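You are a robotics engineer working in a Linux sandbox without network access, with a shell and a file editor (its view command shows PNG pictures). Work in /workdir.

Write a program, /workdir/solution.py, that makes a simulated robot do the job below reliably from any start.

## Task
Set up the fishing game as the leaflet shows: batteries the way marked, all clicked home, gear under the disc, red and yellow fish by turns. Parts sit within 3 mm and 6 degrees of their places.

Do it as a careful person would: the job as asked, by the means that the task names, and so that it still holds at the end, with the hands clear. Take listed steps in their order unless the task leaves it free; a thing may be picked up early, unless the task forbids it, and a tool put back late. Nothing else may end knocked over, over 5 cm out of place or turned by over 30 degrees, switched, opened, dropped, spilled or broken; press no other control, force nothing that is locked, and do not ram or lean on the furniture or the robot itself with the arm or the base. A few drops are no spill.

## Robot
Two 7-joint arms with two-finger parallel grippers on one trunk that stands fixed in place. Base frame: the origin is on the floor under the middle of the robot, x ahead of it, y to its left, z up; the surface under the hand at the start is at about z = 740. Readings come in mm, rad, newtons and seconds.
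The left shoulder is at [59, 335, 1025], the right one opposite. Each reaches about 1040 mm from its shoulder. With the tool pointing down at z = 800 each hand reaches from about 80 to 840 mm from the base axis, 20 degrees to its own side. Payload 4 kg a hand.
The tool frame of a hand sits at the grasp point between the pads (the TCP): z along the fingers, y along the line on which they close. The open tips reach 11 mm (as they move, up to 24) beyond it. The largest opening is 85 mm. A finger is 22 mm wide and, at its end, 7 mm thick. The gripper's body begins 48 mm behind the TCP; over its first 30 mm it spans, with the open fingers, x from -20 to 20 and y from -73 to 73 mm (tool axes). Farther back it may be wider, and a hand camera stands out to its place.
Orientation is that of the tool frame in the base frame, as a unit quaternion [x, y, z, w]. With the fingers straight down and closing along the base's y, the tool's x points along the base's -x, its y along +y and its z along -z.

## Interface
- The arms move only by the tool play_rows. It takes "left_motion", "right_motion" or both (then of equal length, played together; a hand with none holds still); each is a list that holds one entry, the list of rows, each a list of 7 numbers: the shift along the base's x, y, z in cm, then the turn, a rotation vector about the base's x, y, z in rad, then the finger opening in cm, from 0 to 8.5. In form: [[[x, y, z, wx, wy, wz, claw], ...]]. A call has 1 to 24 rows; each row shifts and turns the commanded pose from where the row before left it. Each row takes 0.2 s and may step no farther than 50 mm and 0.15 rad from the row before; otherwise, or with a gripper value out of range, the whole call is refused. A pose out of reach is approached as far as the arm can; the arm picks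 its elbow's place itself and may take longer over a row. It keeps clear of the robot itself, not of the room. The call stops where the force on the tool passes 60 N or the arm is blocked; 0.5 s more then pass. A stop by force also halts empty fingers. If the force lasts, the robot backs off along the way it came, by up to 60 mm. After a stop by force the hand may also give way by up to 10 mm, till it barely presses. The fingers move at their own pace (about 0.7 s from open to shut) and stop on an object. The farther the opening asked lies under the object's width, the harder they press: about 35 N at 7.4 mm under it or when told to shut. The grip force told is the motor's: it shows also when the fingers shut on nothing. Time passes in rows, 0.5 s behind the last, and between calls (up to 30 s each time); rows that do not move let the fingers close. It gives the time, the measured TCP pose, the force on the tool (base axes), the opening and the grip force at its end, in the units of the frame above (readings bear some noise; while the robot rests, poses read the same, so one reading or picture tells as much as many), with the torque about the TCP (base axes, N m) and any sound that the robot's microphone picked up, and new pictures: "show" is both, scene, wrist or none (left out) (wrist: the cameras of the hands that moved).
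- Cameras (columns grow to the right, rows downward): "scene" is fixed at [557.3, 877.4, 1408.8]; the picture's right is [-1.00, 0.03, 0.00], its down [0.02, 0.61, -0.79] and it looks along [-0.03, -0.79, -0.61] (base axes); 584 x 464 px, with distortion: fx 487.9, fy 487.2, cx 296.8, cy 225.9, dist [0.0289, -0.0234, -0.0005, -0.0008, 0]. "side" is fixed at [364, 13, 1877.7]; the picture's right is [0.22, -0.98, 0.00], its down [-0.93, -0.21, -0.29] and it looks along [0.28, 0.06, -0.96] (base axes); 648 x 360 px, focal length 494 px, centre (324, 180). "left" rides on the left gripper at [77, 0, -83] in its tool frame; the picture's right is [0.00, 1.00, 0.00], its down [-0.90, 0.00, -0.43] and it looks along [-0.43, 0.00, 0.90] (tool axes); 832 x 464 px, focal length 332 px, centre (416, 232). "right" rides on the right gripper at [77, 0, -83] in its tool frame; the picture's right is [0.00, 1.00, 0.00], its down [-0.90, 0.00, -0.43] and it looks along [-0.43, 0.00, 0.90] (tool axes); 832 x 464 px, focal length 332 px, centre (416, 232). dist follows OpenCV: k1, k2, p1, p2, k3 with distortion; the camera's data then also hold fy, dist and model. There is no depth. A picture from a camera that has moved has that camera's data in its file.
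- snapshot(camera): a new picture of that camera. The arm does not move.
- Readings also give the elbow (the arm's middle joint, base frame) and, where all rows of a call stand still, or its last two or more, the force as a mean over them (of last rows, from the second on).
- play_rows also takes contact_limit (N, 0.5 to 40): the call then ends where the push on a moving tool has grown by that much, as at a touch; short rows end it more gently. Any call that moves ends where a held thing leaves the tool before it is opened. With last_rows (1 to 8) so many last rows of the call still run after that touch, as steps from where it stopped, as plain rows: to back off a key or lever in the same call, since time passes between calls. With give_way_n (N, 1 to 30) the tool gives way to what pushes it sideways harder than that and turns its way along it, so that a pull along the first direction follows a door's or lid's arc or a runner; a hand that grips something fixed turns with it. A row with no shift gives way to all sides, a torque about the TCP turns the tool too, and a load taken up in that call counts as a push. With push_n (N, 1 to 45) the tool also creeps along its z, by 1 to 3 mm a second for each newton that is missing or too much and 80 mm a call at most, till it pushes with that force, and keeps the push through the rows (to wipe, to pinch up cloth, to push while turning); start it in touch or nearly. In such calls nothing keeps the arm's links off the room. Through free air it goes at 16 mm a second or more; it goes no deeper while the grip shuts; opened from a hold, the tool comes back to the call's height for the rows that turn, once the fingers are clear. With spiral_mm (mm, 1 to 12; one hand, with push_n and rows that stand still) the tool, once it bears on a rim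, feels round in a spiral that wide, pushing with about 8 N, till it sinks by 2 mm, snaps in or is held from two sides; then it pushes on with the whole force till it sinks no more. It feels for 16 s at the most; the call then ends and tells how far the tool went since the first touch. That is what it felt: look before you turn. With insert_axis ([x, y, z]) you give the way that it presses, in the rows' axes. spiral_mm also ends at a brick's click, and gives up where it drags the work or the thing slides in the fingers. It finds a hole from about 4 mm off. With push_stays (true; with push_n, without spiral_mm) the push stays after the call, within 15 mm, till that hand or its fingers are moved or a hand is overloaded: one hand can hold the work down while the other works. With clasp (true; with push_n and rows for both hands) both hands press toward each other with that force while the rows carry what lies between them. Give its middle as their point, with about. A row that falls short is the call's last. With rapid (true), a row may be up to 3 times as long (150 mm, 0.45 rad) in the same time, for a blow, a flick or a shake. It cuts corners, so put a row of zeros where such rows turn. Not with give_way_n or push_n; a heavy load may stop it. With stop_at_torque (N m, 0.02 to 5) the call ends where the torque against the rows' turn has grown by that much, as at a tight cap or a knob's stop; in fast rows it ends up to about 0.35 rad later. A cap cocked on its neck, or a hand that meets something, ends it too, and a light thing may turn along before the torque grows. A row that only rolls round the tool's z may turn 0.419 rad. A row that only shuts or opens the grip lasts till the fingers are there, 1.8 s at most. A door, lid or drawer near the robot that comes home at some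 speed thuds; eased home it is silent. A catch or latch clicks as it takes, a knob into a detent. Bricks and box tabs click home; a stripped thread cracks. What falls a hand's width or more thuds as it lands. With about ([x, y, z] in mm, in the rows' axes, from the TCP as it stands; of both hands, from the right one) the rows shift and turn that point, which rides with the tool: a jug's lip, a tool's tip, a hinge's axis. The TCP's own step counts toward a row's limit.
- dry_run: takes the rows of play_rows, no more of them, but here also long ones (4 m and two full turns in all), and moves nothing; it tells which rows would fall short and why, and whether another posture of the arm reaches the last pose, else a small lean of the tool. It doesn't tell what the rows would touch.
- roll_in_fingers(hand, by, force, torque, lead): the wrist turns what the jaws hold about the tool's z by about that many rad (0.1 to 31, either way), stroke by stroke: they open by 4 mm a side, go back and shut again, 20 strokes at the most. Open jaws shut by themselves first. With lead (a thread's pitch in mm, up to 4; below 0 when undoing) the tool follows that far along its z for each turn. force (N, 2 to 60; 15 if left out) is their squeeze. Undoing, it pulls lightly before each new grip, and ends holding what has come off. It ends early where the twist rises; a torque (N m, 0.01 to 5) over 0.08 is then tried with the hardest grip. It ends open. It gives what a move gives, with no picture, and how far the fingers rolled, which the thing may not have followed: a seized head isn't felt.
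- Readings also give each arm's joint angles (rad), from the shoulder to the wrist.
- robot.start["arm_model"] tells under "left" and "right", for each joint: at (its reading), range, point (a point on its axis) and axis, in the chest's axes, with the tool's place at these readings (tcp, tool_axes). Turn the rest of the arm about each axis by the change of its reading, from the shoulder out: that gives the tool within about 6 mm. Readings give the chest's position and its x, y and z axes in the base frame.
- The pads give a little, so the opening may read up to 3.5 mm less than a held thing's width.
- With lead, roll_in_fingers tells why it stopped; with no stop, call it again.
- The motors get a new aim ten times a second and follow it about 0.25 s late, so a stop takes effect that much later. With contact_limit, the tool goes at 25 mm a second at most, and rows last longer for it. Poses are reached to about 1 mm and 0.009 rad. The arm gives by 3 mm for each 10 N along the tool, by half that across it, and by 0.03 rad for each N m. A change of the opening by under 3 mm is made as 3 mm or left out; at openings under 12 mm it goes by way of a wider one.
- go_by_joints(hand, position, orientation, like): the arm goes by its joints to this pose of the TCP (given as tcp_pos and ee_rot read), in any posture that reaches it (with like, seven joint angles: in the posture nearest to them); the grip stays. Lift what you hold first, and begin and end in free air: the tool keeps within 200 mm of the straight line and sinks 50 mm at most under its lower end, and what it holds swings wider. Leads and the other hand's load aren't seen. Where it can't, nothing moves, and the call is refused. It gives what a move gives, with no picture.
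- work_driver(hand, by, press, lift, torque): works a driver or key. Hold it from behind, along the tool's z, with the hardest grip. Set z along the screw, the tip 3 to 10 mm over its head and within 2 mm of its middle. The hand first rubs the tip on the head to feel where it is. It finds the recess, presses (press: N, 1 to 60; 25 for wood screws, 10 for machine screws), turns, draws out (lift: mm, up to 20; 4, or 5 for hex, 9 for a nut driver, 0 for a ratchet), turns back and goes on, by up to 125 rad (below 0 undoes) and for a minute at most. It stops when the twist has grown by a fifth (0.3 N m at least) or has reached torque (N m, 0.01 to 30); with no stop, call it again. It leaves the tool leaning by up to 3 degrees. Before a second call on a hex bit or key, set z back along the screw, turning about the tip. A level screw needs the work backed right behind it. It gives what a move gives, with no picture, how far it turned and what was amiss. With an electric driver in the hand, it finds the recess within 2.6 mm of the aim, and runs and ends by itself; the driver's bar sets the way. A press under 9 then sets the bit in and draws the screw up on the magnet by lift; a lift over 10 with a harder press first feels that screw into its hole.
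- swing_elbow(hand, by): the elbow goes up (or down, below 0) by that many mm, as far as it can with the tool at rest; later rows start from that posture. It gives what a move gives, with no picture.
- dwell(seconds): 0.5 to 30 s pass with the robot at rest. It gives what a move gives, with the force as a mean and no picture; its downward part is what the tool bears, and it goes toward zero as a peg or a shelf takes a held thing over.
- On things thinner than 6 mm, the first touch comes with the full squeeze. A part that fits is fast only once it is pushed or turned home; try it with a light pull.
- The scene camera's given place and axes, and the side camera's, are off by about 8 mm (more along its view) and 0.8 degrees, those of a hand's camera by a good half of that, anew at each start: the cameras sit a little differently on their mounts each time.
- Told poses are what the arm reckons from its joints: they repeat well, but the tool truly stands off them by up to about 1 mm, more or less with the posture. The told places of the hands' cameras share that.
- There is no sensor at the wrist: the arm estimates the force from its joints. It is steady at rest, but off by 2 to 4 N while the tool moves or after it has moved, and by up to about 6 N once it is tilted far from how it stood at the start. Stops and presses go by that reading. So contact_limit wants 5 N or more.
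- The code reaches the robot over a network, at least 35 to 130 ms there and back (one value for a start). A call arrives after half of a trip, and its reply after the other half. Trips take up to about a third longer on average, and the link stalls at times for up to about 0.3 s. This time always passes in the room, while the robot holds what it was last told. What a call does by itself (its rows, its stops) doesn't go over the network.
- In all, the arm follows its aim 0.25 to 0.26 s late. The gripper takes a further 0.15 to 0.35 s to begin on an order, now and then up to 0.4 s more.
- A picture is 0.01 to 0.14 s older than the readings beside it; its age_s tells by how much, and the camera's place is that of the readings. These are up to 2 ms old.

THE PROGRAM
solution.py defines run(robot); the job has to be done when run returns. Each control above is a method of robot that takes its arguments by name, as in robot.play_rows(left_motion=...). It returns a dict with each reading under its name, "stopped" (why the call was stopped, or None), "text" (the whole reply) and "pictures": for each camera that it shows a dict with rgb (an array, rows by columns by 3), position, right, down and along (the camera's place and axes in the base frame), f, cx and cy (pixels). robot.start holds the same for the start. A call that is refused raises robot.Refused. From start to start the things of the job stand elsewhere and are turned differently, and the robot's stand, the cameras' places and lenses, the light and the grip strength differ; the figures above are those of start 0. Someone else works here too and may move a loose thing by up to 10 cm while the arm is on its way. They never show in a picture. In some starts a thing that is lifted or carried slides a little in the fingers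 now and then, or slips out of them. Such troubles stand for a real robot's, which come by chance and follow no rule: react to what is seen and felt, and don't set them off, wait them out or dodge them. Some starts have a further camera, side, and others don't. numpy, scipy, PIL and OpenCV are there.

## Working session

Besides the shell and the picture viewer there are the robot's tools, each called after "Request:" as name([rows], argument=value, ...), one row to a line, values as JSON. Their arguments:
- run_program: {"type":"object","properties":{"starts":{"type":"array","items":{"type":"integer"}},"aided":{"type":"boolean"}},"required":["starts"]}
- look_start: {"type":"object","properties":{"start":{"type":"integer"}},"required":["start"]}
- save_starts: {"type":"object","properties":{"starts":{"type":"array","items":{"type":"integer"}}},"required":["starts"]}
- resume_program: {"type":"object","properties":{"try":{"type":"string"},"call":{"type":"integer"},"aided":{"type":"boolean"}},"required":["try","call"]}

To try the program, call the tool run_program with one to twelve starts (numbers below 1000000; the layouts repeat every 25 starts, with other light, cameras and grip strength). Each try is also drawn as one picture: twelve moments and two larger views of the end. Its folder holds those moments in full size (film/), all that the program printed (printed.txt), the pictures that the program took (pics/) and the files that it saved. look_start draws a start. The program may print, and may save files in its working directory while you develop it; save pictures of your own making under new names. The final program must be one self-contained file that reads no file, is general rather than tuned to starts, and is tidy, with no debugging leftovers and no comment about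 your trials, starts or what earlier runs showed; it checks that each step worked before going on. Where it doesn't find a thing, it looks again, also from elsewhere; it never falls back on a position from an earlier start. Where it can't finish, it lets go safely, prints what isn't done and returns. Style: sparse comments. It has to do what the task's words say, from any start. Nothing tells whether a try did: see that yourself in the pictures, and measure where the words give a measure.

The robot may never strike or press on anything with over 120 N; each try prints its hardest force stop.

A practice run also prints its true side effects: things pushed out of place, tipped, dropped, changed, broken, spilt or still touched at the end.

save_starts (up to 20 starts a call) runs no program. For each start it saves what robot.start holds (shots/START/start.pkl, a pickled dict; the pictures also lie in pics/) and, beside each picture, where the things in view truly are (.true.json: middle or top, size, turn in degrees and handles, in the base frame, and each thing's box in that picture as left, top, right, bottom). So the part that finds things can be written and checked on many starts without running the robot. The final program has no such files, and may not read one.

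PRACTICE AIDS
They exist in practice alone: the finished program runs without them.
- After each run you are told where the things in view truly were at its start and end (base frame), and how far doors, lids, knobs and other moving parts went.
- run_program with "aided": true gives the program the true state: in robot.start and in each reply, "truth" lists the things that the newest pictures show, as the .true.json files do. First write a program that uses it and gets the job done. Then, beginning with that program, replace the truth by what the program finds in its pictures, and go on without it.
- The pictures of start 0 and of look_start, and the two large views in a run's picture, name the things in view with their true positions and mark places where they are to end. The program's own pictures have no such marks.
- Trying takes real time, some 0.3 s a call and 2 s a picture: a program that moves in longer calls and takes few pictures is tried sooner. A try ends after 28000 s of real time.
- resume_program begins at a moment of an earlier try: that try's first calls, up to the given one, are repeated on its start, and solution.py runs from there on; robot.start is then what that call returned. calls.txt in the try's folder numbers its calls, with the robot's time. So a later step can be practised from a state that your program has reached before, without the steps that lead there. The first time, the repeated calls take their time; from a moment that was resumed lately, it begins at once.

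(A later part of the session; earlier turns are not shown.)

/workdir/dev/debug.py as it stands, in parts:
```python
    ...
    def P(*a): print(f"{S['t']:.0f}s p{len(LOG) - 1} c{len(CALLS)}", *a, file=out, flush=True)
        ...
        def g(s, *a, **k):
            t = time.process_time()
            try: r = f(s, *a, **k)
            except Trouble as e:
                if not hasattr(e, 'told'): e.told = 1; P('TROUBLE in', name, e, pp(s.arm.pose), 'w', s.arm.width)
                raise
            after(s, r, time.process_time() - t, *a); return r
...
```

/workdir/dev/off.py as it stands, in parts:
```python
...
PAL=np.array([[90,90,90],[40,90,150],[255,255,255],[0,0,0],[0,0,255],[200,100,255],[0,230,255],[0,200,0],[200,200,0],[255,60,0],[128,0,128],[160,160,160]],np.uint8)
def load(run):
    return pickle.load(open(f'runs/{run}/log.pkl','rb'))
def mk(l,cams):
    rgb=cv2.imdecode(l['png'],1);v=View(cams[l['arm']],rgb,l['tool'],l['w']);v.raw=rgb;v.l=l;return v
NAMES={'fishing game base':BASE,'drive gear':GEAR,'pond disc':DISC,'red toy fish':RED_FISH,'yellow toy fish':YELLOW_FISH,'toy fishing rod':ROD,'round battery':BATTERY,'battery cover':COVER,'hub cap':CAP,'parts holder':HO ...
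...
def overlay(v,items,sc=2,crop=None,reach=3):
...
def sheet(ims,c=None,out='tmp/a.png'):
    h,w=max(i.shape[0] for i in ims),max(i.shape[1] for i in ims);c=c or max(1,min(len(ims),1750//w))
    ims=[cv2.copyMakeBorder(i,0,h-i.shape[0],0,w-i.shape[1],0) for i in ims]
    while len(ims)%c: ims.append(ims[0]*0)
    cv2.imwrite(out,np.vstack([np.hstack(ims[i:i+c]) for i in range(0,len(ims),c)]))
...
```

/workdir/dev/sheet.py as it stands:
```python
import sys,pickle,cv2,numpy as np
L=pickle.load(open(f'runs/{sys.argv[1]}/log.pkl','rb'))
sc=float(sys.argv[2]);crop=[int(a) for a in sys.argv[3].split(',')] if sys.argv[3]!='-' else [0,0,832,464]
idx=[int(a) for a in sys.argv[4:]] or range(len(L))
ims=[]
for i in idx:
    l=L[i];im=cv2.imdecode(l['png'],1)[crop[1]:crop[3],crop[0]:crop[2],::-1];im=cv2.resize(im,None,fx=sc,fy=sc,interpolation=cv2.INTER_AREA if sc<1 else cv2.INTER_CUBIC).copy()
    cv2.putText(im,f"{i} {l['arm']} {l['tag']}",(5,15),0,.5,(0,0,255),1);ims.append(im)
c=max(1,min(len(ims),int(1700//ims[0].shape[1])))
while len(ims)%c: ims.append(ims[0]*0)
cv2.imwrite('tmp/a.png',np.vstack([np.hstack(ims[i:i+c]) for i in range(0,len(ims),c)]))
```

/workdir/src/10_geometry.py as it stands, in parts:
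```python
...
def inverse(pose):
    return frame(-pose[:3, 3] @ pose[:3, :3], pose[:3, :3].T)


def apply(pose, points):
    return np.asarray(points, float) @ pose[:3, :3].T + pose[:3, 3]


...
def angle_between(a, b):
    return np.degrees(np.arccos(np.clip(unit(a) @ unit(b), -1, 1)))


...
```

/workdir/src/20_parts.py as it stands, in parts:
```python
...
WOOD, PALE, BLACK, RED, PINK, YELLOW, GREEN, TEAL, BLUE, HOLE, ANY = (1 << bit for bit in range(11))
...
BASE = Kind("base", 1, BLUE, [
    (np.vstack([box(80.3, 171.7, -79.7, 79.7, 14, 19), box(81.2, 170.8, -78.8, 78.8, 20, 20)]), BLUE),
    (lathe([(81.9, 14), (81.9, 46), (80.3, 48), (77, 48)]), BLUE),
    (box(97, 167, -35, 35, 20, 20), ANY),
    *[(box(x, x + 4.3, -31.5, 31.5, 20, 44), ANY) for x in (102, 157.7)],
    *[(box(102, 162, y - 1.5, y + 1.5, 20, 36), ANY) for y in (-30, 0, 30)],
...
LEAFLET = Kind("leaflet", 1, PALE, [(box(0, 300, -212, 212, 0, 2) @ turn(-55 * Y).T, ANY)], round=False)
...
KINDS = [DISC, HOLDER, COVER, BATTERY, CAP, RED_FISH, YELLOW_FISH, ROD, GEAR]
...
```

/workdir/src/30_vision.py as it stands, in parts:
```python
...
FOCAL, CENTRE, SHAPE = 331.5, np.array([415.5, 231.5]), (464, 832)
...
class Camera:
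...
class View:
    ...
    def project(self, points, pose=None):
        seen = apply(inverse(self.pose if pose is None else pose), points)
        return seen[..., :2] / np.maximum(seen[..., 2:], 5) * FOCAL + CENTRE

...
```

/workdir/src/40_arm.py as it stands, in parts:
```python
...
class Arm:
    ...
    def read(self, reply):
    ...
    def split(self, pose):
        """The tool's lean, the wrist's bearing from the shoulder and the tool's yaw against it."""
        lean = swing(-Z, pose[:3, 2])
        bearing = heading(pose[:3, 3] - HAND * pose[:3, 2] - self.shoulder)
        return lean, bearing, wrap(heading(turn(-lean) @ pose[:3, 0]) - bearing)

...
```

Request:
run_program(starts=[8,17], aided=true)

```text
start 8: the program ran to its end; ended at 385 s after 171 calls; force stops 0; side effects: none; picture: runs/009_start8/film.png
truly, at the start (base frame, mm): fishing game base middle [451.0, -150.0, 776.0], turned -1.0 degrees; drive gear middle [699.0, -354.0, 745.0], turned -152.0 degrees; pond disc middle [507.0, 83.0, 760.0], turned -146.0 degrees; red toy fish middle [722.0, -57.0, 760.0], turned -4.0 degrees; yellow toy fish middle [726.0, 140.0, 760.0], turned -174.0 degrees; red toy fish middle [708.0, 15.0, 760.0], turned -129.0 degrees; yellow toy fish middle [519.0, 279.0, 760.0], turned 26.0 degrees; red toy fish middle [647.0, 313.0, 760.0], turned 11.0 degrees; yellow toy fish middle [704.0, 217.0, 760.0], turned -52.0 degrees; toy fishing rod middle [528.0, -320.0, 820.0], turned -80.0 degrees; toy fishing rod middle [538.0, -375.0, 820.0], turned -80.0 degrees; round battery middle [650.0, -266.0, 753.0], turned -56.0 degrees; round battery middle [675.0, -192.0, 753.0], turned 135.0 degrees; battery cover middle [458.0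, -555.0, 758.0], turned 76.0 degrees; hub cap middle [662.0, -550.0, 749.0], turned 111.0 degrees; parts holder middle [482.0, -357.0, 760.0], turned -80.0 degrees
truly, at the end (base frame, mm): fishing game base middle [451.0, -150.0, 776.0], turned -1.0 degrees; drive gear middle [699.0, -354.0, 745.0], turned -152.0 degrees; pond disc middle [507.0, 83.0, 760.0], turned -146.0 degrees; red toy fish middle [722.0, -57.0, 760.0], turned -4.0 degrees; yellow toy fish middle [726.0, 140.0, 760.0], turned -174.0 degrees; red toy fish middle [708.0, 15.0, 760.0], turned -129.0 degrees; yellow toy fish middle [519.0, 279.0, 760.0], turned 26.0 degrees; red toy fish middle [647.0, 313.0, 760.0], turned 11.0 degrees; yellow toy fish middle [704.0, 217.0, 760.0], turned -52.0 degrees; toy fishing rod middle [528.0, -320.0, 820.0], turned -80.0 degrees; toy fishing rod middle [538.0, -375.0, 820.0], turned -80.0 degrees; round battery middle [541.0, -136.0, 773.0], turned -1.0 degrees; round battery middle [541.0, -166.0, 773.0], turned -1.0 degrees; battery cover middle [541.0, -151.0, 787.0], turned -1.0 degrees; hub cap middle [662.0, -550.0, 749.0], turned 111.0 degrees; parts holder middle [482.0, -357.0, 760.0], turned -80.0 degrees
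Trying again: the cover does not sit in its place.
Trying again: the cover does not sit in its place.
Trying again: the cover does not sit in its place.
Trying again: the cover does not sit in its place.
Trying again: the cover does not sit in its place.
Trying again: the cover does not sit in its place.
Trying again: the cover does not sit in its place.
Trying again: the cover does not sit in its place.
Trying again: the cover does not sit in its place.
Trying again: the cover does not sit in its place.
Not done: the cover could not be fitted.

start 17: the program ran to its end; ended at 726 s after 316 calls; force stops 0; side effects: fg fish1 is still touched; picture: runs/009_start17/film.png
truly, at the start (base frame, mm): fishing game base middle [449.0, 16.0, 776.0], turned 0.0 degrees; drive gear middle [696.0, -239.0, 745.0], turned -114.0 degrees; pond disc middle [563.0, 234.0, 760.0], turned -177.0 degrees; red toy fish middle [745.0, 83.0, 760.0], turned 77.0 degrees; yellow toy fish middle [756.0, 152.0, 760.0], turned 26.0 degrees; red toy fish middle [749.0, 239.0, 760.0], turned -116.0 degrees; yellow toy fish middle [581.0, 451.0, 760.0], turned -9.0 degrees; red toy fish middle [529.0, 420.0, 760.0], turned -134.0 degrees; yellow toy fish middle [739.0, 310.0, 760.0], turned -51.0 degrees; toy fishing rod middle [623.0, -311.0, 820.0], turned -113.0 degrees; toy fishing rod middle [601.0, -362.0, 820.0], turned -113.0 degrees; round battery middle [627.0, -114.0, 753.0], turned -176.0 degrees; round battery middle [669.0, 58.0, 753.0], turned -111.0 degrees; battery cover middle [379.0, -361.0, 758.0], turned -65.0 degrees; hub cap middle [706.0, -350.0, 749.0], turned 85.0 degrees; parts holder middle [564.0, -317.0, 760.0], turned -113.0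 degrees
truly, at the end (base frame, mm): fishing game base middle [449.0, 16.0, 776.0], turned 0.0 degrees; drive gear middle [464.0, 15.0, 765.0], turned 178.0 degrees; pond disc middle [406.0, 16.0, 783.0], turned 180.0 degrees; red toy fish middle [460.0, 17.0, 857.0], turned 2.0 degrees; yellow toy fish middle [756.0, 152.0, 760.0], turned 26.0 degrees; red toy fish middle [749.0, 239.0, 760.0], turned -116.0 degrees; yellow toy fish middle [581.0, 451.0, 760.0], turned -9.0 degrees; red toy fish middle [461.0, 16.0, 795.0], turned -3.0 degrees; yellow toy fish middle [739.0, 310.0, 760.0], turned -51.0 degrees; toy fishing rod middle [623.0, -311.0, 820.0], turned -113.0 degrees; toy fishing rod middle [601.0, -362.0, 820.0], turned -113.0 degrees; round battery middle [538.0, 0.0, 773.0], turned 1.0 degrees; round battery middle [539.0, 30.0, 773.0], turned -1.0 degrees; battery cover middle [539.0, 15.0, 786.0], turned 0.0 degrees; hub cap middle [407.0, 16.0, 814.0], turned 111.0 degrees; parts holder middle [564.0, -317.0, 760.0], turned -113.0 degrees
Trying again: the red fish cannot be lined up as it is held.
Trying again: the red fish does not go in.
Trying again: the red fish cannot be lined up as it is held.
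Trying again: the red fish cannot be lined up as it is held.
Trying again: the red fish does not go in.
Trying again: the red fish does not go in.
Trying again: the red fish cannot be lined up as it is held.
Trying again: the red fish cannot be lined up as it is held.
Trying again: the red fish does not sit in its place.
Trying again: the red fish cannot be lined up as it is held.
Not done: the red fish could not be fitted.
```

```bash
cd /workdir && head -60 runs/009_start8/out.txt | cut -c1-260; echo; head -100 runs/009_start17/out.txt | cut -c1-260
```

```text
26s p6 c8 calibrated left [ 79.2   0.1 -77. ]
48s p9 c14 calibrated right [ 71.2   1.8 -77.9]
48s p9 c14    scene +base[ 451. -150.  776.]t0 +disc[506.  83. 760.]t0 +battery[ 675. -192.  753.]t90 +red fish[646. 313. 760.]t0 +red fish[707.  16. 760.]t0 +yellow fish[518. 280. 760.]t0 +yellow fish[703. 217. 760.]t0 +yellow fish[725. 141. 760.]t0 +gear[ 69
48s p9 c14    scene +holder[ 483. -356.  760.]t0 +cover[ 458. -554.  758.]t0 +battery[ 650. -265.  753.]t90 +hub cap[ 662. -549.  749.]t0 +red fish[724. -56. 760.]t0 +rod[ 531. -319.  820.]t0 +rod[ 542. -374.  820.]t0
48s p9 c14    scene -battery[ 651. -266.  753.]
48s p9 c14    scene +battery[ 650. -266.  753.]t90
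48s p9 c14   plan battery 0.8 (0.2s) right w 25.6 [ 650.6 -266.3  772.7] yaw 123 tilt 0 -> seat [ 541.1 -135.7  802.4] yaw 179 tilt 0 | thing [ 650.6 -266.3  752.8] yaw -57 tilt 90 TRUE d[ 0.6 -0.3 -0.2] yaw -56.0 tilt 0
65s p10 c15   plan battery 0.3 (0.1s) right w 25.6 [ 649.8 -265.7  772.7] yaw 123 tilt 0 -> seat [ 540.  -135.5  801.8] yaw 179 tilt 0 | thing [ 649.8 -265.7  752.8] yaw -57 tilt 90 TRUE d[-0.2  0.3 -0.2] yaw -56.0 tilt 0
67s p11 c16   plan battery 0.3 (0.1s) right w 25.6 [ 649.6 -265.2  772.8] yaw 123 tilt 0 -> seat [ 540.  -135.5  801.8] yaw 179 tilt 0 | thing [ 649.6 -265.2  752.8] yaw -57 tilt 90 TRUE d[-0.4  0.8 -0.2] yaw -56.0 tilt 0
74s p12 c20    held [ 0.2  0.  -0.1  0.  -0.8  0.5] [ 0.2  0.  -0.   0.  -0.7  0.5] [ 649.2 -265.7  752.8] yaw -57 tilt 91 TRUE d[ 0.2  0.3 -0.2] yaw -58.0 tilt 1
75s p12 c21  took w 25.6
79s p13 c22    held [ 0.2 -0.  -0.3  0.  -0.1  0.3] [ 0.1 -0.  -0.1  0.  -0.1  0.3] [ 540.1 -135.3  820.3] yaw -1 tilt 90 TRUE d[-0.9 -0.3  0.3] yaw -1.0 tilt 1
82s p14 c23    held [ 0.2 -0.  -0.2  0.  -0.1  0.1] [ 0.  -0.  -0.1  0.  -0.1  0.1] [ 540.4 -136.2  804.8] yaw -1 tilt 90 TRUE d[-0.6 -0.2 -0.2] yaw -1.0 tilt 1
82s p14 c23   lined 0.2 [0.94, 0.48, 271.0, 0.99] [ 409.1 -149.   740.4] yaw -1 tilt 0 TRUE d[0.  0.5 1. ] yaw -1.0 tilt 0
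90s p15 c28  put battery short -0.3 TRUE d[-0.5  0.2  0.3] yaw -1.0 tilt 1
90s p15 c28  in_place True (True, np.float64(0.33354850607801684)) [ 540.8 -135.9  782.4] yaw -0 tilt 90
96s p15 c30    TEXT heard: snap
98s p16 c32  press True short -0.5 TRUE d[-0.3  0.1  0.3] yaw -1.0 tilt 3
98s p16 c32 DONE battery cpu 4
98s p16 c32   plan battery 0.6 (0.1s) right w 25.6 [ 675.7 -192.1  772.7] yaw -45 tilt 0 -> seat [ 540.1 -165.8  807.3] yaw 179 tilt 0 | thing [ 675.7 -192.1  752.8] yaw 135 tilt 90 TRUE d[ 0.7 -0.1 -0.2] yaw 135.0 tilt 0
107s p17 c34 swing_elbow {'hand': 'right', 'by': 200}
107s p17 c34    TEXT right hand out of reach, approached as far as the arm can: row 1
107s p17 c34   plan battery 0.2 (0.1s) right w 25.6 [ 676.1 -192.7  772.7] yaw -45 tilt 0 -> seat [ 540.1 -165.8  807.3] yaw 179 tilt 0 | thing [ 676.1 -192.7  752.7] yaw 135 tilt 90 TRUE d[ 1.1 -0.7 -0.3] yaw 135.0 tilt 0
114s p18 c38    held [-0.3 -0.  -0.2  0.  -0.9  0. ] [-0.4  0.  -0.1  0.  -0.8  0. ] [ 675.8 -193.7  752.8] yaw 135 tilt 91 TRUE d[ 1.8 -0.7 -0.2] yaw 135.0 tilt 0
116s p18 c39  took w 25.6
121s p19 c40    held [ 0.2 -0.  -0.2  0.  -0.1  0. ] [ 0.1 -0.  -0.1  0.  -0.1  0. ] [ 539.3 -166.7  841.1] yaw -1 tilt 90 TRUE d[-0.7  0.3  0.1] yaw -1.0 tilt 1
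123s p20 c41    held [ 0.1  0.  -0.1  0.   0.  -0. ] [ 0.   0.  -0.1  0.  -0.  -0. ] [ 539.8 -166.8  809.3] yaw -1 tilt 90 TRUE d[-0.2  0.2  0.3] yaw -1.0 tilt 1
123s p20 c41   lined 0.2 [0.93, 0.47, 264.0, 0.99] [ 409.1 -149.5  740.3] yaw -1 tilt 0 TRUE d[0.1 0.1 0.9] yaw -1.0 tilt 0
131s p21 c46  put battery short -0.4 TRUE d[-0.4 -0.1  0.4] yaw -1.0 tilt 10
131s p21 c46  in_place True (True, np.float64(0.6110531678955743)) [ 541.2 -166.4  782.5] yaw -0 tilt 90
137s p21 c48    TEXT heard: snap
139s p22 c50  press True short -0.7 TRUE d[-0.3 -0.2  0.2] yaw -1.0 tilt 8
139s p22 c50 DONE battery cpu 2
139s p22 c50   plan cover 0.6 (0.1s) right w 14 [ 458.5 -554.5  789.8] yaw -105 tilt 0 -> seat [ 541.  -151.   818.3] yaw 179 tilt 0 | thing [ 458.5 -554.5  739.9] yaw 75 tilt 0 TRUE d[ 0.5  0.5 -0.1] yaw 76.0 tilt 0
145s p23 c51   plan cover 0.1 (0.1s) right w 14 [ 458.3 -555.9  789.8] yaw -105 tilt 0 -> seat [ 541.  -151.   818.3] yaw 179 tilt 0 | thing [ 458.3 -555.9  739.9] yaw 75 tilt 0 TRUE d[ 0.3 -0.9 -0.1] yaw 76.0 tilt 0
152s p24 c55    held [ 0.   0.   0.  -0.1 -0.6 -0.1] [-0.   0.   0.  -0.  -0.3 -0.1] [ 458.2 -556.   739.9] yaw 76 tilt 0 TRUE d[ 0.2 -0.9 -0.1] yaw 76.0 tilt 0
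153s p24 c56  took w 14.0
159s p25 c57    held [ 0.1 -0.  -0.1  0.  -0.3 -0.1] [ 0.  -0.  -0.   0.  -0.1 -0.1] [ 541.7 -150.8  830.9] yaw -0 tilt 0 TRUE d[ 0.7  0.3 -0.1] yaw -1.0 tilt 0
161s p26 c58    held [ 0.  0. -0. -0. -0. -0.] [-0.  0. -0.  0.  0. -0.] [ 541.4 -151.2  800.4] yaw -1 tilt 0 TRUE d[ 0.4 -0.1 -0.6] yaw -1.0 tilt 0
161s p26 c58   lined 0.0 [0.9, 0.32, 235.0, 0.94] [ 409.3 -149.4  740.4] yaw -1 tilt 0 TRUE d[0.3 0.1 0.9] yaw -1.0 tilt 0
171s p27 c63  put cover short 0.6 TRUE d[ 0.2  0.3 -0.5] yaw -1.0 tilt 0
171s p27 c63  in_place False (True, np.float64(5.72264227692143)) [ 535.5 -150.8  768.6] yaw -0 tilt 0
171s p27 c63 TROUBLE in fill the cover does not sit in its place [ 541.  -150.9  873. ] yaw 179 tilt 0 w 18.1
173s p28 c64    scene +cover[ 536. -150.  779.]t0
173s p28 c64   plan cover 0.1 (0.1s) right w 14 [ 536.5 -150.   810.5] yaw 180 tilt 0 -> seat [ 541.3 -151.   818.3] yaw 179 tilt 0 | thing [ 536.5 -150.   760.5] yaw -0 tilt 0 TRUE d[-4.5  1.  -8.5] yaw -1.0 tilt 0
176s p29 c65   plan cover 0.1 (0.1s) right w 14 [ 540.7 -150.8  818.7] yaw 180 tilt 0 -> seat [ 541.2 -150.7  818.4] yaw 179 tilt 0 | thing [ 540.7 -150.8  768.8] yaw -0 tilt 0 TRUE d[-0.3  0.2 -0.2] yaw -1.0 tilt 0
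183s p30 c69    held [ 0.6  0.1 -0.3 -0.  -0.3  0. ] [ 0.4  0.1 -0.1  0.   0.   0.1] [ 541.2 -150.9  768.9] yaw -1 tilt 0 TRUE d[ 0.1  0.1 -0.1] yaw -1.0 tilt 0
185s p30 c70  took w 14.0
185s p30 c70   lined 0.0 [0.92, 0.4, 273.0, 1.0] [ 409.1 -149.3  740.3] yaw -1 tilt 0 TRUE d[0.  0.2 0.8] yaw -1.0 tilt 0
194s p31 c75  put cover short 0.3 TRUE d[ 0.  -1.  -0.6] yaw -1.0 tilt 0
194s p31 c75  in_place False (True, np.float64(5.630611507484034)) [ 535.4 -150.7  768.6] yaw -1 tilt 0
194s p31 c75 TROUBLE in fill the cover does not sit in its place [ 541.  -151.3  873. ] yaw 179 tilt 0 w 18.1
197s p32 c76    scene +cover[ 537. -152.  778.]t0
197s p32 c76   plan cover 0.0 (0.1s) right w 14 [ 536.5 -152.1  810.3] yaw 179 tilt 0 -> seat [ 541.2 -151.1  818.3] yaw 179 tilt 0 | thing [ 536.5 -152.1  760.4] yaw -1 tilt 0 TRUE d[-4.5 -2.1 -8.6] yaw -1.0 tilt 0
200s p33 c77   plan cover 0.1 (0.1s) right w 14 [ 540.8 -150.6  819. ] yaw 179 tilt 0 -> seat [ 541.2 -150.8  818.7] yaw 179 tilt 0 | thing [ 540.8 -150.6  769.1] yaw -1 tilt 0 TRUE d[-0.2 -0.6  0.1] yaw -1.0 tilt 0
207s p34 c81    held [ 0.7 -0.1  0.2  0.  -0.2 -0. ] [ 0.7 -0.1  0.1  0.  -0.2 -0. ] [ 541.4 -150.7  769. ] yaw -1 tilt 0 TRUE d[0.5 0.3 0. ] yaw -1.0 tilt 0
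209s p34 c82  took w 14.0
209s p34 c82   lined 0.0 [0.93, 0.39, 266.0, 0.99] [ 409.2 -149.3  740.2] yaw -1 tilt 0 TRUE d[0.2 0.3 0.8] yaw -1.0 tilt 0
219s p35 c87  put cover short 1.0 TRUE d[ 0.4 -0.7 -0.4] yaw 0.0 tilt 0
219s p35 c87  in_place False (True, np.float64(5.550632161263467)) [ 535.9 -150.3  768.7] yaw -0 tilt 0

25s p6 c8 calibrated left [ 71.9  -0.5 -74.5]
47s p9 c14 calibrated right [ 80.1  -3.9 -84.6]
47s p9 c14    scene +base[448.  17. 776.]t0 +disc[563. 234. 760.]t0 +battery[ 627. -112.  753.]t90 +battery[668.  59. 753.]t90 +hub cap[ 704. -348.  749.]t0 +red fish[744.  83. 760.]t0 +yellow fish[580. 451. 760.]t0 +yellow fish[754. 152. 760.]t0 +yellow fish[
47s p9 c14    scene -hub cap[ 704. -348.  749.] +holder[ 564. -317.  760.]t0 +cover[ 377. -362.  758.]t0 +red fish[749. 238. 760.]t0 +rod[ 622. -311.  820.]t0 +rod[ 603. -363.  820.]t0
47s p9 c14    scene +hub cap[ 706. -350.  749.]t0
47s p9 c14   plan battery 0.6 (0.2s) left w 25.6 [671.2  58.2 772.8] yaw 70 tilt 0 -> seat [538.8  30.1 802.3] yaw 179 tilt 0 | thing [671.2  58.2 752.8] yaw -110 tilt 90 TRUE d[ 2.2  0.2 -0.2] yaw -111.0 tilt 0
68s p10 c16   plan battery 0.2 (0.1s) left w 25.6 [669.4  57.9 772.7] yaw 69 tilt 0 -> seat [538.8  30.1 802.3] yaw 179 tilt 0 | thing [669.4  57.9 752.7] yaw -111 tilt 90 TRUE d[ 0.4 -0.1 -0.3] yaw -111.0 tilt 0
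76s p11 c20    held [-0.5 -0.1  0.6  0.  -0.7 -0.3] [-0.2 -0.2  0.1  0.  -0.4 -0.2] [670.2  57.8 752.6] yaw -111 tilt 90 TRUE d[ 0.2  0.8 -0.4] yaw -111.0 tilt 1
78s p11 c21  took w 25.6
82s p12 c22    held [-0.2  0.1  0.4  0.  -0.   0.1] [0.  0.1 0.1 0.  0.1 0.1] [536.8  31.3 820. ] yaw -1 tilt 90 TRUE d[-1.2  0.3 -0. ] yaw -1.0 tilt 1
84s p13 c23    held [-0.2 -0.   0.2  0.  -0.2  0. ] [-0.1 -0.   0.1  0.  -0.1  0. ] [536.9  29.7 803.8] yaw -0 tilt 90 TRUE d[-1.1 -0.3 -0.2] yaw 0.0 tilt 1
84s p13 c23   lined 0.0 [0.93, 0.48, 267.0, 0.97] [405.8  16.3 739.8] yaw -1 tilt 0 TRUE d[-1.2 -0.1  0.3] yaw 0.0 tilt 0
93s p14 c28  put battery short 0.0 TRUE d[-1.8  0.1 -0.5] yaw -1.0 tilt 1
93s p14 c28  in_place True (True, np.float64(0.444643904496974)) [537.6  30.3 781.6] yaw -1 tilt 90
99s p14 c30    TEXT heard: snap
102s p15 c32  press True short -0.5 TRUE d[-1.6  0.3 -0.3] yaw -1.0 tilt 0
102s p15 c32 DONE battery cpu 3
102s p15 c32   plan battery 0.8 (0.1s) right w 25.6 [ 626.6 -113.9  772.8] yaw -177 tilt 0 -> seat [536.8   0.1 806.6] yaw -0 tilt 0 | thing [ 626.6 -113.9  752.8] yaw -177 tilt 90 TRUE d[-0.4  0.1 -0.2] yaw -176.0 tilt 0
113s p16 c34   plan battery 0.3 (0.1s) right w 25.6 [ 627.6 -114.4  772.7] yaw -177 tilt 0 -> seat [536.3   0.7 806.3] yaw -1 tilt 0 | thing [ 627.6 -114.4  752.7] yaw -177 tilt 90 TRUE d[ 0.6 -0.4 -0.3] yaw -176.0 tilt 0
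120s p17 c38    held [-2.4  0.2  1.2  0.   2.3  0.4] [-0.7  0.   0.   0.   1.1  0.1] [ 626.8 -113.9  752.7] yaw -177 tilt 91 TRUE d[-0.2  0.1 -0.3] yaw -178.0 tilt 0
122s p17 c39  took w 25.6
130s p18 c41    held [ 4.7 -0.2 -5.  -0.   4.1 -0.1] [-0.7  0.   0.   0.   1.1  0.1] [532.7   1.6 825.2] yaw -1 tilt 94 TRUE d[-3.3 -0.4  4.2] yaw -1.0 tilt 1
132s p18 c42 swing_elbow {'hand': 'right', 'by': 200}
132s p18 c42    TEXT right hand out of reach, approached as far as the arm can: row 1
133s p19 c43    held [-0.9  0.1  0.9  0.  -0.2  0.1] [-0.   0.   0.   0.   0.2  0.1] [539.3   0.8 808.8] yaw -1 tilt 90 TRUE d[-3.7 -0.2  4.8] yaw -1.0 tilt 5
133s p19 c43   lined 0.2 [0.85, 0.28, 239.0, 1.0] [408.   16.4 740.5] yaw -0 tilt 0 TRUE d[1.  0.1 1. ] yaw 0.0 tilt 0
138s p20 c46    held [-3.7  0.4  3.6  0.1 -3.   0.6] [-0.   0.   0.   0.   0.2  0.1] [542.7   0.6 806.4] yaw -1 tilt 87 TRUE d[0.7 0.6 1.4] yaw -1.0 tilt 6
138s p20 c46   lined 0.2 [0.85, 0.27, 235.0, 1.0] [407.9  16.2 740.5] yaw -0 tilt 0 TRUE d[ 0.8 -0.1  1. ] yaw 0.0 tilt 0
147s p21 c51  put battery short -0.5 TRUE d[ 0.9 -0.   0.2] yaw 0.0 tilt 11
147s p21 c51  in_place True (True, np.float64(0.2492891046803857)) [538.7  -0.1 782.3] yaw 2 tilt 90
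152s p21 c53    TEXT heard: snap
155s p22 c55  press True short 0.2 TRUE d[ 0.7 -0.1  0.2] yaw 1.0 tilt 5
155s p22 c55 DONE battery cpu 3
155s p22 c55   plan cover 0.9 (0.1s) right w 14 [ 379.6 -360.7  789.9] yaw 115 tilt 0 -> seat [539.7  14.9 818.4] yaw 180 tilt 0 | thing [ 379.7 -360.7  739.9] yaw 115 tilt 0 TRUE d[ 0.6  0.3 -0.1] yaw -65.0 tilt 0
164s p23 c57    scene -cover[ 380. -361.  758.] +cover[ 362. -285.  758.]t0
164s p23 c57   plan cover 0.9 (0.1s) right w 14 [ 361.9 -284.8  789.7] yaw 112 tilt 0 -> seat [539.7  14.9 818.4] yaw 180 tilt 0 | thing [ 361.9 -284.8  739.7] yaw 112 tilt 0 TRUE d[ 0.9  0.2 -0.3] yaw -68.0 tilt 0
169s p24 c58   plan cover 0.5 (0.1s) right w 14 [ 361.7 -284.   789.7] yaw 112 tilt 0 -> seat [540.   19.1 817.6] yaw 180 tilt 0 | thing [ 361.7 -284.   739.8] yaw 112 tilt 0 TRUE d[ 0.7  1.  -0.2] yaw -68.0 tilt 0
176s p25 c62    held [-0.3  0.1  0.4  0.  -0.1  0.1] [-0.2  0.   0.1  0.   0.   0.1] [ 361.7 -283.7  739.6] yaw 112 tilt 0 TRUE d[ 0.7  1.3 -0.4] yaw -68.0 tilt 0
178s p25 c63  took w 14.1
182s p26 c64    held [ 0.3  0.   0.3  0.  -1.2  0.1] [ 0.2  0.   0.1  0.  -0.4  0.1] [540.   19.6 828.8] yaw 180 tilt 0 TRUE d[ 0.   0.5 -0.2] yaw 0.0 tilt 0
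184s p27 c65    held [-0.   0.   0.1  0.1 -0.1  0. ] [-0.  0.  0.  0. -0.  0.] [538.2  15.3 800.1] yaw 180 tilt 0 TRUE d[0.2 0.3 0.1] yaw 0.0 tilt 0
184s p27 c65   lined 0.0 [0.89, 0.33, 216.0, 0.93] [406.1  16.4 740.5] yaw -0 tilt 0 TRUE d[-1.   0.1  1.1] yaw 0.0 tilt 0
194s p28 c70  put cover short 0.7 TRUE d[ 0.6  0.3 -0.3] yaw 0.0 tilt 0
194s p28 c70  in_place True (True, np.float64(0.3057355010574717)) [538.7  15.3 769. ] yaw 180 tilt 0
199s p28 c72    TEXT heard: snap
201s p29 c74  press True short 0.3 TRUE d[-1.1  0.7  0.4] yaw 0.0 tilt 0
201s p29 c74 DONE cover cpu 5
201s p29 c74   plan gear 1.8 (0.3s) right w 26.7 [ 698.2 -240.6  766.9] yaw -110 tilt 0 -> seat [463.8  16.2 787.2] yaw 180 tilt 0 | thing [ 698.2 -240.6  740. ] yaw -20 tilt 0 TRUE d[ 2.2 -1.6  0.5] yaw -114.0 tilt 0
206s p30 c75   plan gear 1.4 (0.3s) right w 26.7 [ 696.3 -239.7  766.9] yaw -113 tilt 0 -> seat [463.9  16.2 787.2] yaw 180 tilt 0 | thing [ 696.3 -239.7  740. ] yaw -23 tilt 0 TRUE d[ 0.3 -0.7  0.5] yaw -114.0 tilt 0
209s p31 c76   plan gear 1.3 (0.3s) right w 26.7 [ 696.3 -240.3  766.9] yaw -114 tilt 0 -> seat [463.9  16.2 787.2] yaw 180 tilt 0 | thing [ 696.3 -240.3  740. ] yaw -24 tilt 0 TRUE d[ 0.3 -1.3  0.5] yaw -114.0 tilt 0
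216s p32 c80    held [-1.7  0.   1.3  0.  -2.4 -0. ] [-0.4 -0.   0.  -0.  -0.1 -0. ] [ 696.1 -240.7  740. ] yaw -24 tilt 0 TRUE d[ 0.1 -1.7  0.5] yaw -114.0 tilt 0
218s p32 c81  took w 26.9
223s p33 c82    held [-1.5  0.   1.7  0.  -0.9 -0. ] [-0. -0.  0. -0.  0. -0.] [463.4  17.  831.3] yaw -90 tilt 0 TRUE d[-1.6  1.  -0.2] yaw -180.0 tilt 0
225s p34 c83    held [-0.8  0.   0.7  0.  -2.7 -0. ] [-0.   0.   0.   0.  -0.1 -0. ] [464.4  16.3 785.8] yaw -90 tilt 0 TRUE d[-1.6  0.3 -0.7] yaw 180.0 tilt 0
225s p34 c83   lined 1.2 [0.94, 0.51, 268.0, 0.92] [406.4  16.6 740.9] yaw -0 tilt 0 TRUE d[-0.7  0.3  1.5] yaw 0.0 tilt 0
234s p35 c88  put gear short -1.3 TRUE d[-0.5  1.4  1.5] yaw 179.0 tilt 0
234s p35 c88  in_place True (True, np.float64(0.4539478844387879)) [464.8  16.  761. ] yaw -92 tilt 0
234s p35 c88 DONE gear cpu 3
234s p35 c88   plan disc 0.5 (0.1s) left w 34 [562.4 235.5 792.9] yaw 93 tilt 0 -> seat [406.4  16.8 816.6] yaw 90 tilt 0 | thing [562.4 235.5 740.2] yaw 3 tilt 0 TRUE d[-0.6  1.5  0.7] yaw -177.0 tilt 0
245s p36 c90    scene +red fish[529. 419. 760.]t0
245s p36 c90   plan disc 0.0 (0.1s) left w 34 [563.  233.9 792.5] yaw 93 tilt 0 -> seat [406.4  16.8 816.6] yaw 90 tilt 0 | thing [563.  233.9 739.8] yaw 3 tilt 0 TRUE d[-0.  -0.1  0.3] yaw -177.0 tilt 0
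252s p37 c94    held [ 0.2 -0.  -0.2 -0.2  0.2  0.1] [ 0.2 -0.  -0.2 -0.1  0.2  0.1] [562.9 233.6 740. ] yaw 3 tilt 0 TRUE d[-0.1 -0.3 -0.5] yaw -177.0 tilt 0
254s p37 c95  took w 33.9
258s p38 c96    held [ 0.   0.  -0.1 -0.   0.  -0. ] [ 0.  0. -0. -0.  0. -0.] [406.6  16.2 831.9] yaw 0 tilt 0 TRUE d[-0.4  0.1  0.4] yaw -180.0 tilt 1
259s p39 c97    held [ 0. -0. -0. -0.  0. -0.] [ 0. -0. -0. -0.  0. -0.] [406.1  16.4 818.4] yaw -0 tilt 0 TRUE d[ 0.1  0.3 -0.1] yaw 180.0 tilt 1
259s p39 c97   lined 0.0 [0.63, 0.21, 188.0, 0.99] [406.   16.4 739.6] yaw -0 tilt 0 TRUE d[-0.9  0.1  0.1] yaw 0.0 tilt 0
271s p40 c102  put disc short 0.4 TRUE d[-0.6  0.4  0.1] yaw 180.0 tilt 0
271s p40 c102  in_place True (True, np.float64(0.5388223230015087)) [406.7  16.8 762.8] yaw -0 tilt 0
271s p40 c102 DONE disc cpu 3
271s p40 c102   plan hub cap 0.5 (0.1s) right w 29.7 [ 706.8 -350.5  766.6] yaw -162 tilt 0 -> seat [406.4  16.5 830.3] yaw 180 tilt 0 | thing [ 706.8 -350.5  740. ] yaw 3 tilt 0 TRUE d[ 0.8 -0.5 -0. ] yaw 85.0 tilt 0
282s p41 c104   plan hub cap 0.1 (0.1s) right w 29.7 [ 706.2 -349.5  766.6] yaw -163 tilt 0 -> seat [404.1  17.5 830.3] yaw -180 tilt 0 | thing [ 706.2 -349.5  739.9] yaw 2 tilt 0 TRUE d[ 0.2  0.5 -0.1] yaw 85.0 tilt 0
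285s p42 c105   plan hub cap 0.1 (0.1s) right w 29.7 [ 706.3 -349.9  766.6] yaw -165 tilt 0 -> seat [404.1  17.5 830.3] yaw -180 tilt 0 | thing [ 706.3 -349.9  739.9] yaw -0 tilt 0 TRUE d[ 0.3  0.1 -0.1] yaw 85.0 tilt 0
292s p43 c109    held [-0.4  0.1 -0.1 -0.1 -0.5 -0. ] [-0.4  0.1 -0.  -0.  -0.3 -0. ] [ 705.9 -350.5  740. ] yaw -0 tilt 0 TRUE d[-0.   0.5 -0. ] yaw 85.0 tilt 0
294s p43 c110  took w 29.1
301s p44 c112    held [ 0.5 -0.1 -0.6 -0.1  0.2 -0. ] [ 0.1 -0.1 -0.1 -0.   0.  -0. ] [405.1  17.4 830.6] yaw -15 tilt 0 TRUE d[-0.9  0.4 -0.4] yaw 71.0 tilt 1
304s p45 c113    held [ 0.5  0.  -0.6 -0.1  0.6 -0. ] [ 0.   0.1 -0.1 -0.   0.1 -0. ] [404.5  17.7 830.8] yaw 25 tilt 1 TRUE d[-0.6 -0.3 -0.2] yaw 111.0 tilt 1
304s p45 c113   lined 0.0 [0.66, 0.26, 206.0, 1.0] [407.   16.7 740.6] yaw -0 tilt 0 TRUE d[-0.   0.4  1.1] yaw 0.0 tilt 0
313s p46 c118  put hub cap short 0.9 TRUE d[ 0.1  0.7 -1.5] yaw 110.0 tilt 0
313s p46 c118  in_place True (True, np.float64(0.6418063812151029)) [406.5  16.4 804.6] yaw 24 tilt 0
318s p46 c120    TEXT heard: snap
320s p47 c122  press True short 0.8 TRUE d[-0.3  0.3 -0.7] yaw 111.0 tilt 0
320s p47 c122 DONE hub cap cpu 3
320s p47 c122   plan red fish 0.6 (0.5s) left w 24 [529.  419.3 782. ] yaw 143 tilt 0 -> seat [461.6  16.5 817.6] yaw 14 tilt 0 | thing [529.  419.3 740. ] yaw 128 tilt 0 TRUE d[ 0.  -0.7 -0. ] yaw -134.0 tilt 0
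330s p48 c124   plan red fish 0.1 (0.1s) left w 24 [527.7 420.2 782. ] yaw 142 tilt 0 -> seat [461.6  16.5 817.6] yaw -151 tilt 0 | thing [527.7 420.2 739.9] yaw -68 tilt 0 TRUE d[-1.3  0.2 -0.1] yaw -134.0 tilt 0
337s p49 c128    held [-0.8  0.2  3.7 -0.1 -2.8 -0. ]  [526.3 421.3 736.3] yaw -68 tilt 3 TRUE d[-1.9  0.7 -3.8] yaw -134.0 tilt 0
339s p49 c129  took w 24.0
344s p50 c130    held [ 1.4 -0.3 -6.   0.3 -3.8  0. ]  [460.7  17.1 846.2] yaw -2 tilt 4 TRUE d[-1.1 -0.4  2.2] yaw -67.0 tilt 3
346s p50 c131 swing_elbow {'hand': 'left', 'by': 200}
346s p50 c131    TEXT left hand out of reach, approached as far as the arm can: row 1
346s p50 c131 TROUBLE in line_up the red fish cannot be lined up as it is held [460.8  16.7 885.9] yaw -151 tilt 3 w 24.0
350s p51 c132    held [ 4.4  0.  -3.  -0.2  5.3 -0. ]  [650.4 -26.2 825.3] yaw 0 tilt 5 TRUE d[1.8 2.  5.2] yaw -65.0 tilt 6
352s p52 c133    held [ 0.3  0.1 -0.3 -0.1 -1.  -0. ] [-0.   0.1  0.  -0.  -0.3 -0. ] [645.2 -30.  821.5] yaw -10 tilt 0 TRUE d[3.4 1.1 5.5] yaw -76.0 tilt 1
354s p53 c134    held [ 2.4 -0.  -2.8 -0.2 -2.9 -0. ] [-0.   0.1  0.  -0.  -0.3 -0. ] [646.8 -29.  756.2] yaw -10 tilt 3 TRUE d[4.7 2.3 8.2] yaw -76.0 tilt 2
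354s p53 c134   lined 0.0 [0.74, 0.25, 107.0, 0.99] [405.   16.6 739.6] yaw -1 tilt 0 TRUE d[-2.   0.2  0.1] yaw 0.0 tilt 0
358s p54 c137    held [-0.1 -0.  -0.1 -0.  -3.1 -0. ] [-0.   0.1  0.  -0.  -0.3 -0. ] [645.  -30.4 754.2] yaw -10 tilt 3 TRUE d[5.  2.  8.2] yaw -76.0 tilt 0
358s p54 c137   lined 0.0 [0.62, 0.22, 82.0, 0.99] [405.4  16.7 739.9] yaw -1 tilt 0 TRUE d[-1.6  0.3  0.4] yaw 0.0 tilt 0
363s p55 c140    held [ 0.6 -0.  -1.  -0.  -3.   0. ] [-0.2 -0.1  0.1  0.  -1.3  0. ] [646.  -29.9 753.7] yaw -10 tilt 1 TRUE d[4.5 1.2 8.7] yaw -77.0 tilt 1
363s p55 c140   lined 0.0 [0.62, 0.22, 82.0, 0.99] [405.4  16.7 739.9] yaw -1 tilt 0 TRUE d[-1.6  0.3  0.4] yaw 0.0 tilt 0
368s p56 c143    held [ 1.2 -0.1 -1.6 -0.  -3.3  0. ] [-0.2 -0.1  0.1  0.  -1.3  0. ] [645.8 -28.4 755.8] yaw -11 tilt 4 TRUE d[5.2 2.1 9.7] yaw -77.0 tilt 1
368s p56 c143   lined 0.0 [0.62, 0.22, 82.0, 0.99] [405.4  16.7 739.9] yaw -1 tilt 0 TRUE d[-1.6  0.3  0.4] yaw 0.0 tilt 0
```

```bash
cd /workdir && cat > dev/inhand.py <<'E'
exec(open('dev/off.py').read())
for run in sys.argv[1:]:
    L=load(run);last=None
    for i,l in enumerate(L):
        for t in l['truth'] or []:
            p=apply(inverse(l['tool']),t['centre'])
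            if abs(p[0])<25 and abs(p[1])<6 and p[2]<(45 if 'rod' not in t['name'] else 85) and NAMES[t['name']].grips and min(abs(l['w']-g[2]) for g in NAMES[t['name']].grips)<2.5:
                if t['name']!=last or i!=li+1: print('\n',run[-3:],t['name'][-8:],i,end=': ')
                last=t['name'];li=i
                print(p.round().astype(int),f"t{t['tilt']:.0f}/{angle_between(l['tool'][:3,2],-Z):.0f}",end=' ')
E
python3 dev/inhand.py 009_start17 | cut -c1-300; python3 dev/sheet.py 009_start8 1 200,0,632,464 26 27 28
```

```text
 t17  battery 11: [ 1  0 20] t1/0 [ 1  0 21] t1/1 [ 1  0 21] t1/1 
 t17  battery 17: [ 0  0 19] t0/0 [ 1  0 19] t1/1 [ 1  0 20] t5/5 [ 1  0 20] t6/5 
 t17 ry cover 25: [ 1  1 32] t0/0 [ 0  0 32] t0/0 [ 0  0 32] t0/1 
 t17 ive gear 32: [ 1 -1 22] t0/0 [ 2  1 21] t0/0 [ 1  0 21] t0/0 
 t17 ond disc 37: [-1  0 31] t0/0 [-1  0 32] t1/1 [-1  0 32] t1/1 
 t17 hub cap 43: [-1  1 18] t0/0 [ 0  0 18] t1/0 [ 0  0 18] t1/1 
 t17 toy fish 49: [ 1  0 22] t0/0 [ 2  0 22] t3/3 [ 2  1 22] t6/6 [ 2  0 22] t1/1 [ 2  1 22] t2/2 [ 1  0 22] t0/4 [ 2 -1 22] t1/7 [ 2  0 21] t1/8 [ 2  1 22] t0/12 [ 2  0 21] t1/18 [ 2  0 21] t0/20 [ 2  1 21] t1/20 [ 2  0 21] t1/19 
 t17 toy fish 65: [ 0  0 22] t0/0 [ 0  0 22] t1/1 [ 0  0 22] t4/4 
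 t17 toy fish 70: [-1  0 22] t0/0 [ 0  0 22] t2/1 [ 0  0 22] t1/2 
 t17 toy fish 74: [-3  0 29] t0/0 [-3  0 29] t7/6 [-3  0 30] t9/9 [-3  0 30] t11/9 [-2  0 30] t8/3 [-2  0 29] t2/4 [-2  0 30] t4/4 [-2  0 30] t6/3 [-2  0 30] t7/3 [-1  0 30] t9/2 [-2  0 30] t6/16 [-2  0 30] t6/16 
 t17 toy fish 88: [ 1  0 22] t0/0 [ 1  0 22] t0/0 [ 1  0 22] t6/6 [ 1  0 23] t9/7 [ 1  0 23] t6/4 [ 1  0 22] t2/1 [ 1  0 22] t6/1 [ 1  0 22] t6/2 [ 1  0 22] t5/2 [ 1  0 22] t6/3 [ 1  0 22] t4/12 
 t17 toy fish 101: [ 0  0 22] t0/0 [ 1  0 22] t0/0 [ 1  0 22] t8/8 [ 1  0 22] t1/1 
 t17 toy fish 106: [ 3  0 22] t0/0 [ 3  1 22] t4/3 [ 2  0 22] t9/9 [ 2  0 22] t2/2 
 t17 toy fish 111: [-2  0 28] t0/0 [-2  0 29] t4/4 [-3  0 28] t15/15 [-3  0 28] t12/11 [-2  0 28] t11/6 [-2  0 28] t8/2 [-2  0 28] t10/2 
 t17 toy fish 121: [-2  0 23] t0/10 [-2 -1 23] t3/13 
```

View /workdir/tmp/a.png

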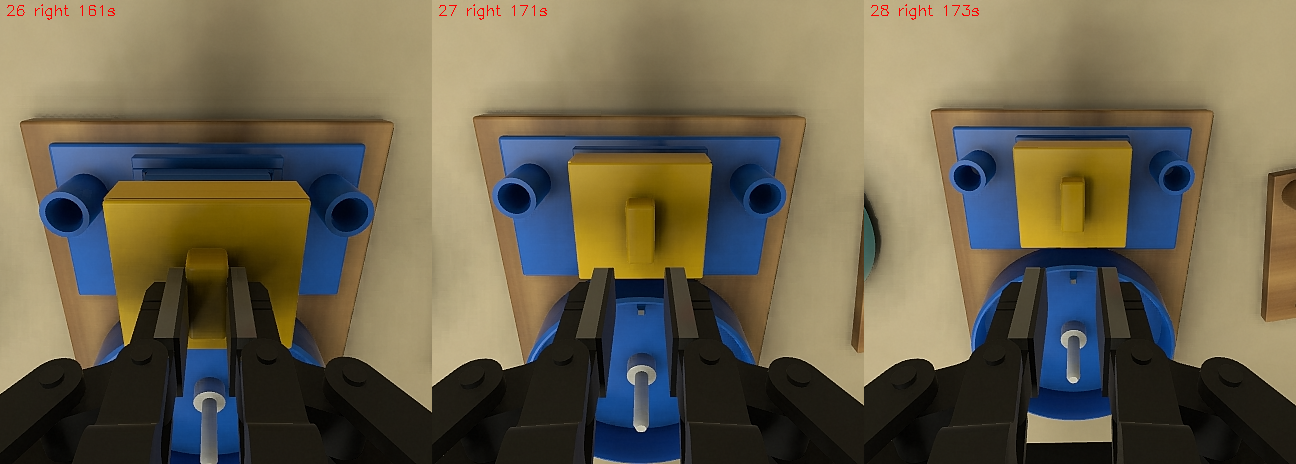

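```bash
cd /workdir && cat >> dev/off.py <<'E'
BYNAME={k.name:k for k in KINDS+[BASE,LEAFLET]}
def vw(L,i):
    l=L[i];m=next(x for x in L if x['arm']==l['arm'] and 'mount' in x);c=Camera();c.mount,c.gain=l.get('mount',m['mount']),m['gain']
    return mk(l,{l['arm']:c})
def tone_im(v):
    im=np.full(SHAPE+(3,),90,np.uint8)
    for b in range(9): im[v.tones>>b&1>0]=PAL[b+1]
    im[(v.tones&RED>0)&(v.tones&PINK>0)]=(255,0,255);im[~v.clear]//=2;return im
E
cat > dev/see.py <<'E'
# see.py run scale crop|- mode(o=overlay,t=tones,r=raw) idx...   (run may be repeated as run:idx)
exec(open('dev/off.py').read())
run,sc,crop,mode=sys.argv[1],float(sys.argv[2]),sys.argv[3],sys.argv[4];crop=[0,0,832,464] if crop=='-' else list(map(int,crop.split(',')))
ims=[];L=load(run)
for a in sys.argv[5:]:
    if ':' in a: run,a=a.split(':');L=load(run)
    i=int(a);v=vw(L,i)
    for m in mode:
        if m=='o':
            im=overlay(v,[([p for p in BYNAME[n].pieces],P) for n,P in v.l.get('things',[]) if n!='leaflet' and apply(inverse(v.pose),P[:3,3])[2]>20 and abs(v.project(P[:3,3])-CENTRE).max()<900],sc)
        else: im=cv2.resize(tone_im(v) if m=='t' else v.raw[...,::-1],None,fx=sc,fy=sc,interpolation=cv2.INTER_AREA if sc<1 else cv2.INTER_CUBIC)
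        x0,y0,x1,y1=[int(c*sc) for c in crop];im=im[y0:y1,x0:x1].copy();cv2.putText(im,f"{run[4:]} {i}",(5,15),0,.5,(0,0,255),1);ims.append(im)
sheet(ims)
E
python3 dev/see.py 009_start8 1.5 280,100,560,380 ot 27 009_start17:18 49 50 51 66
```

```text
(no output)
```

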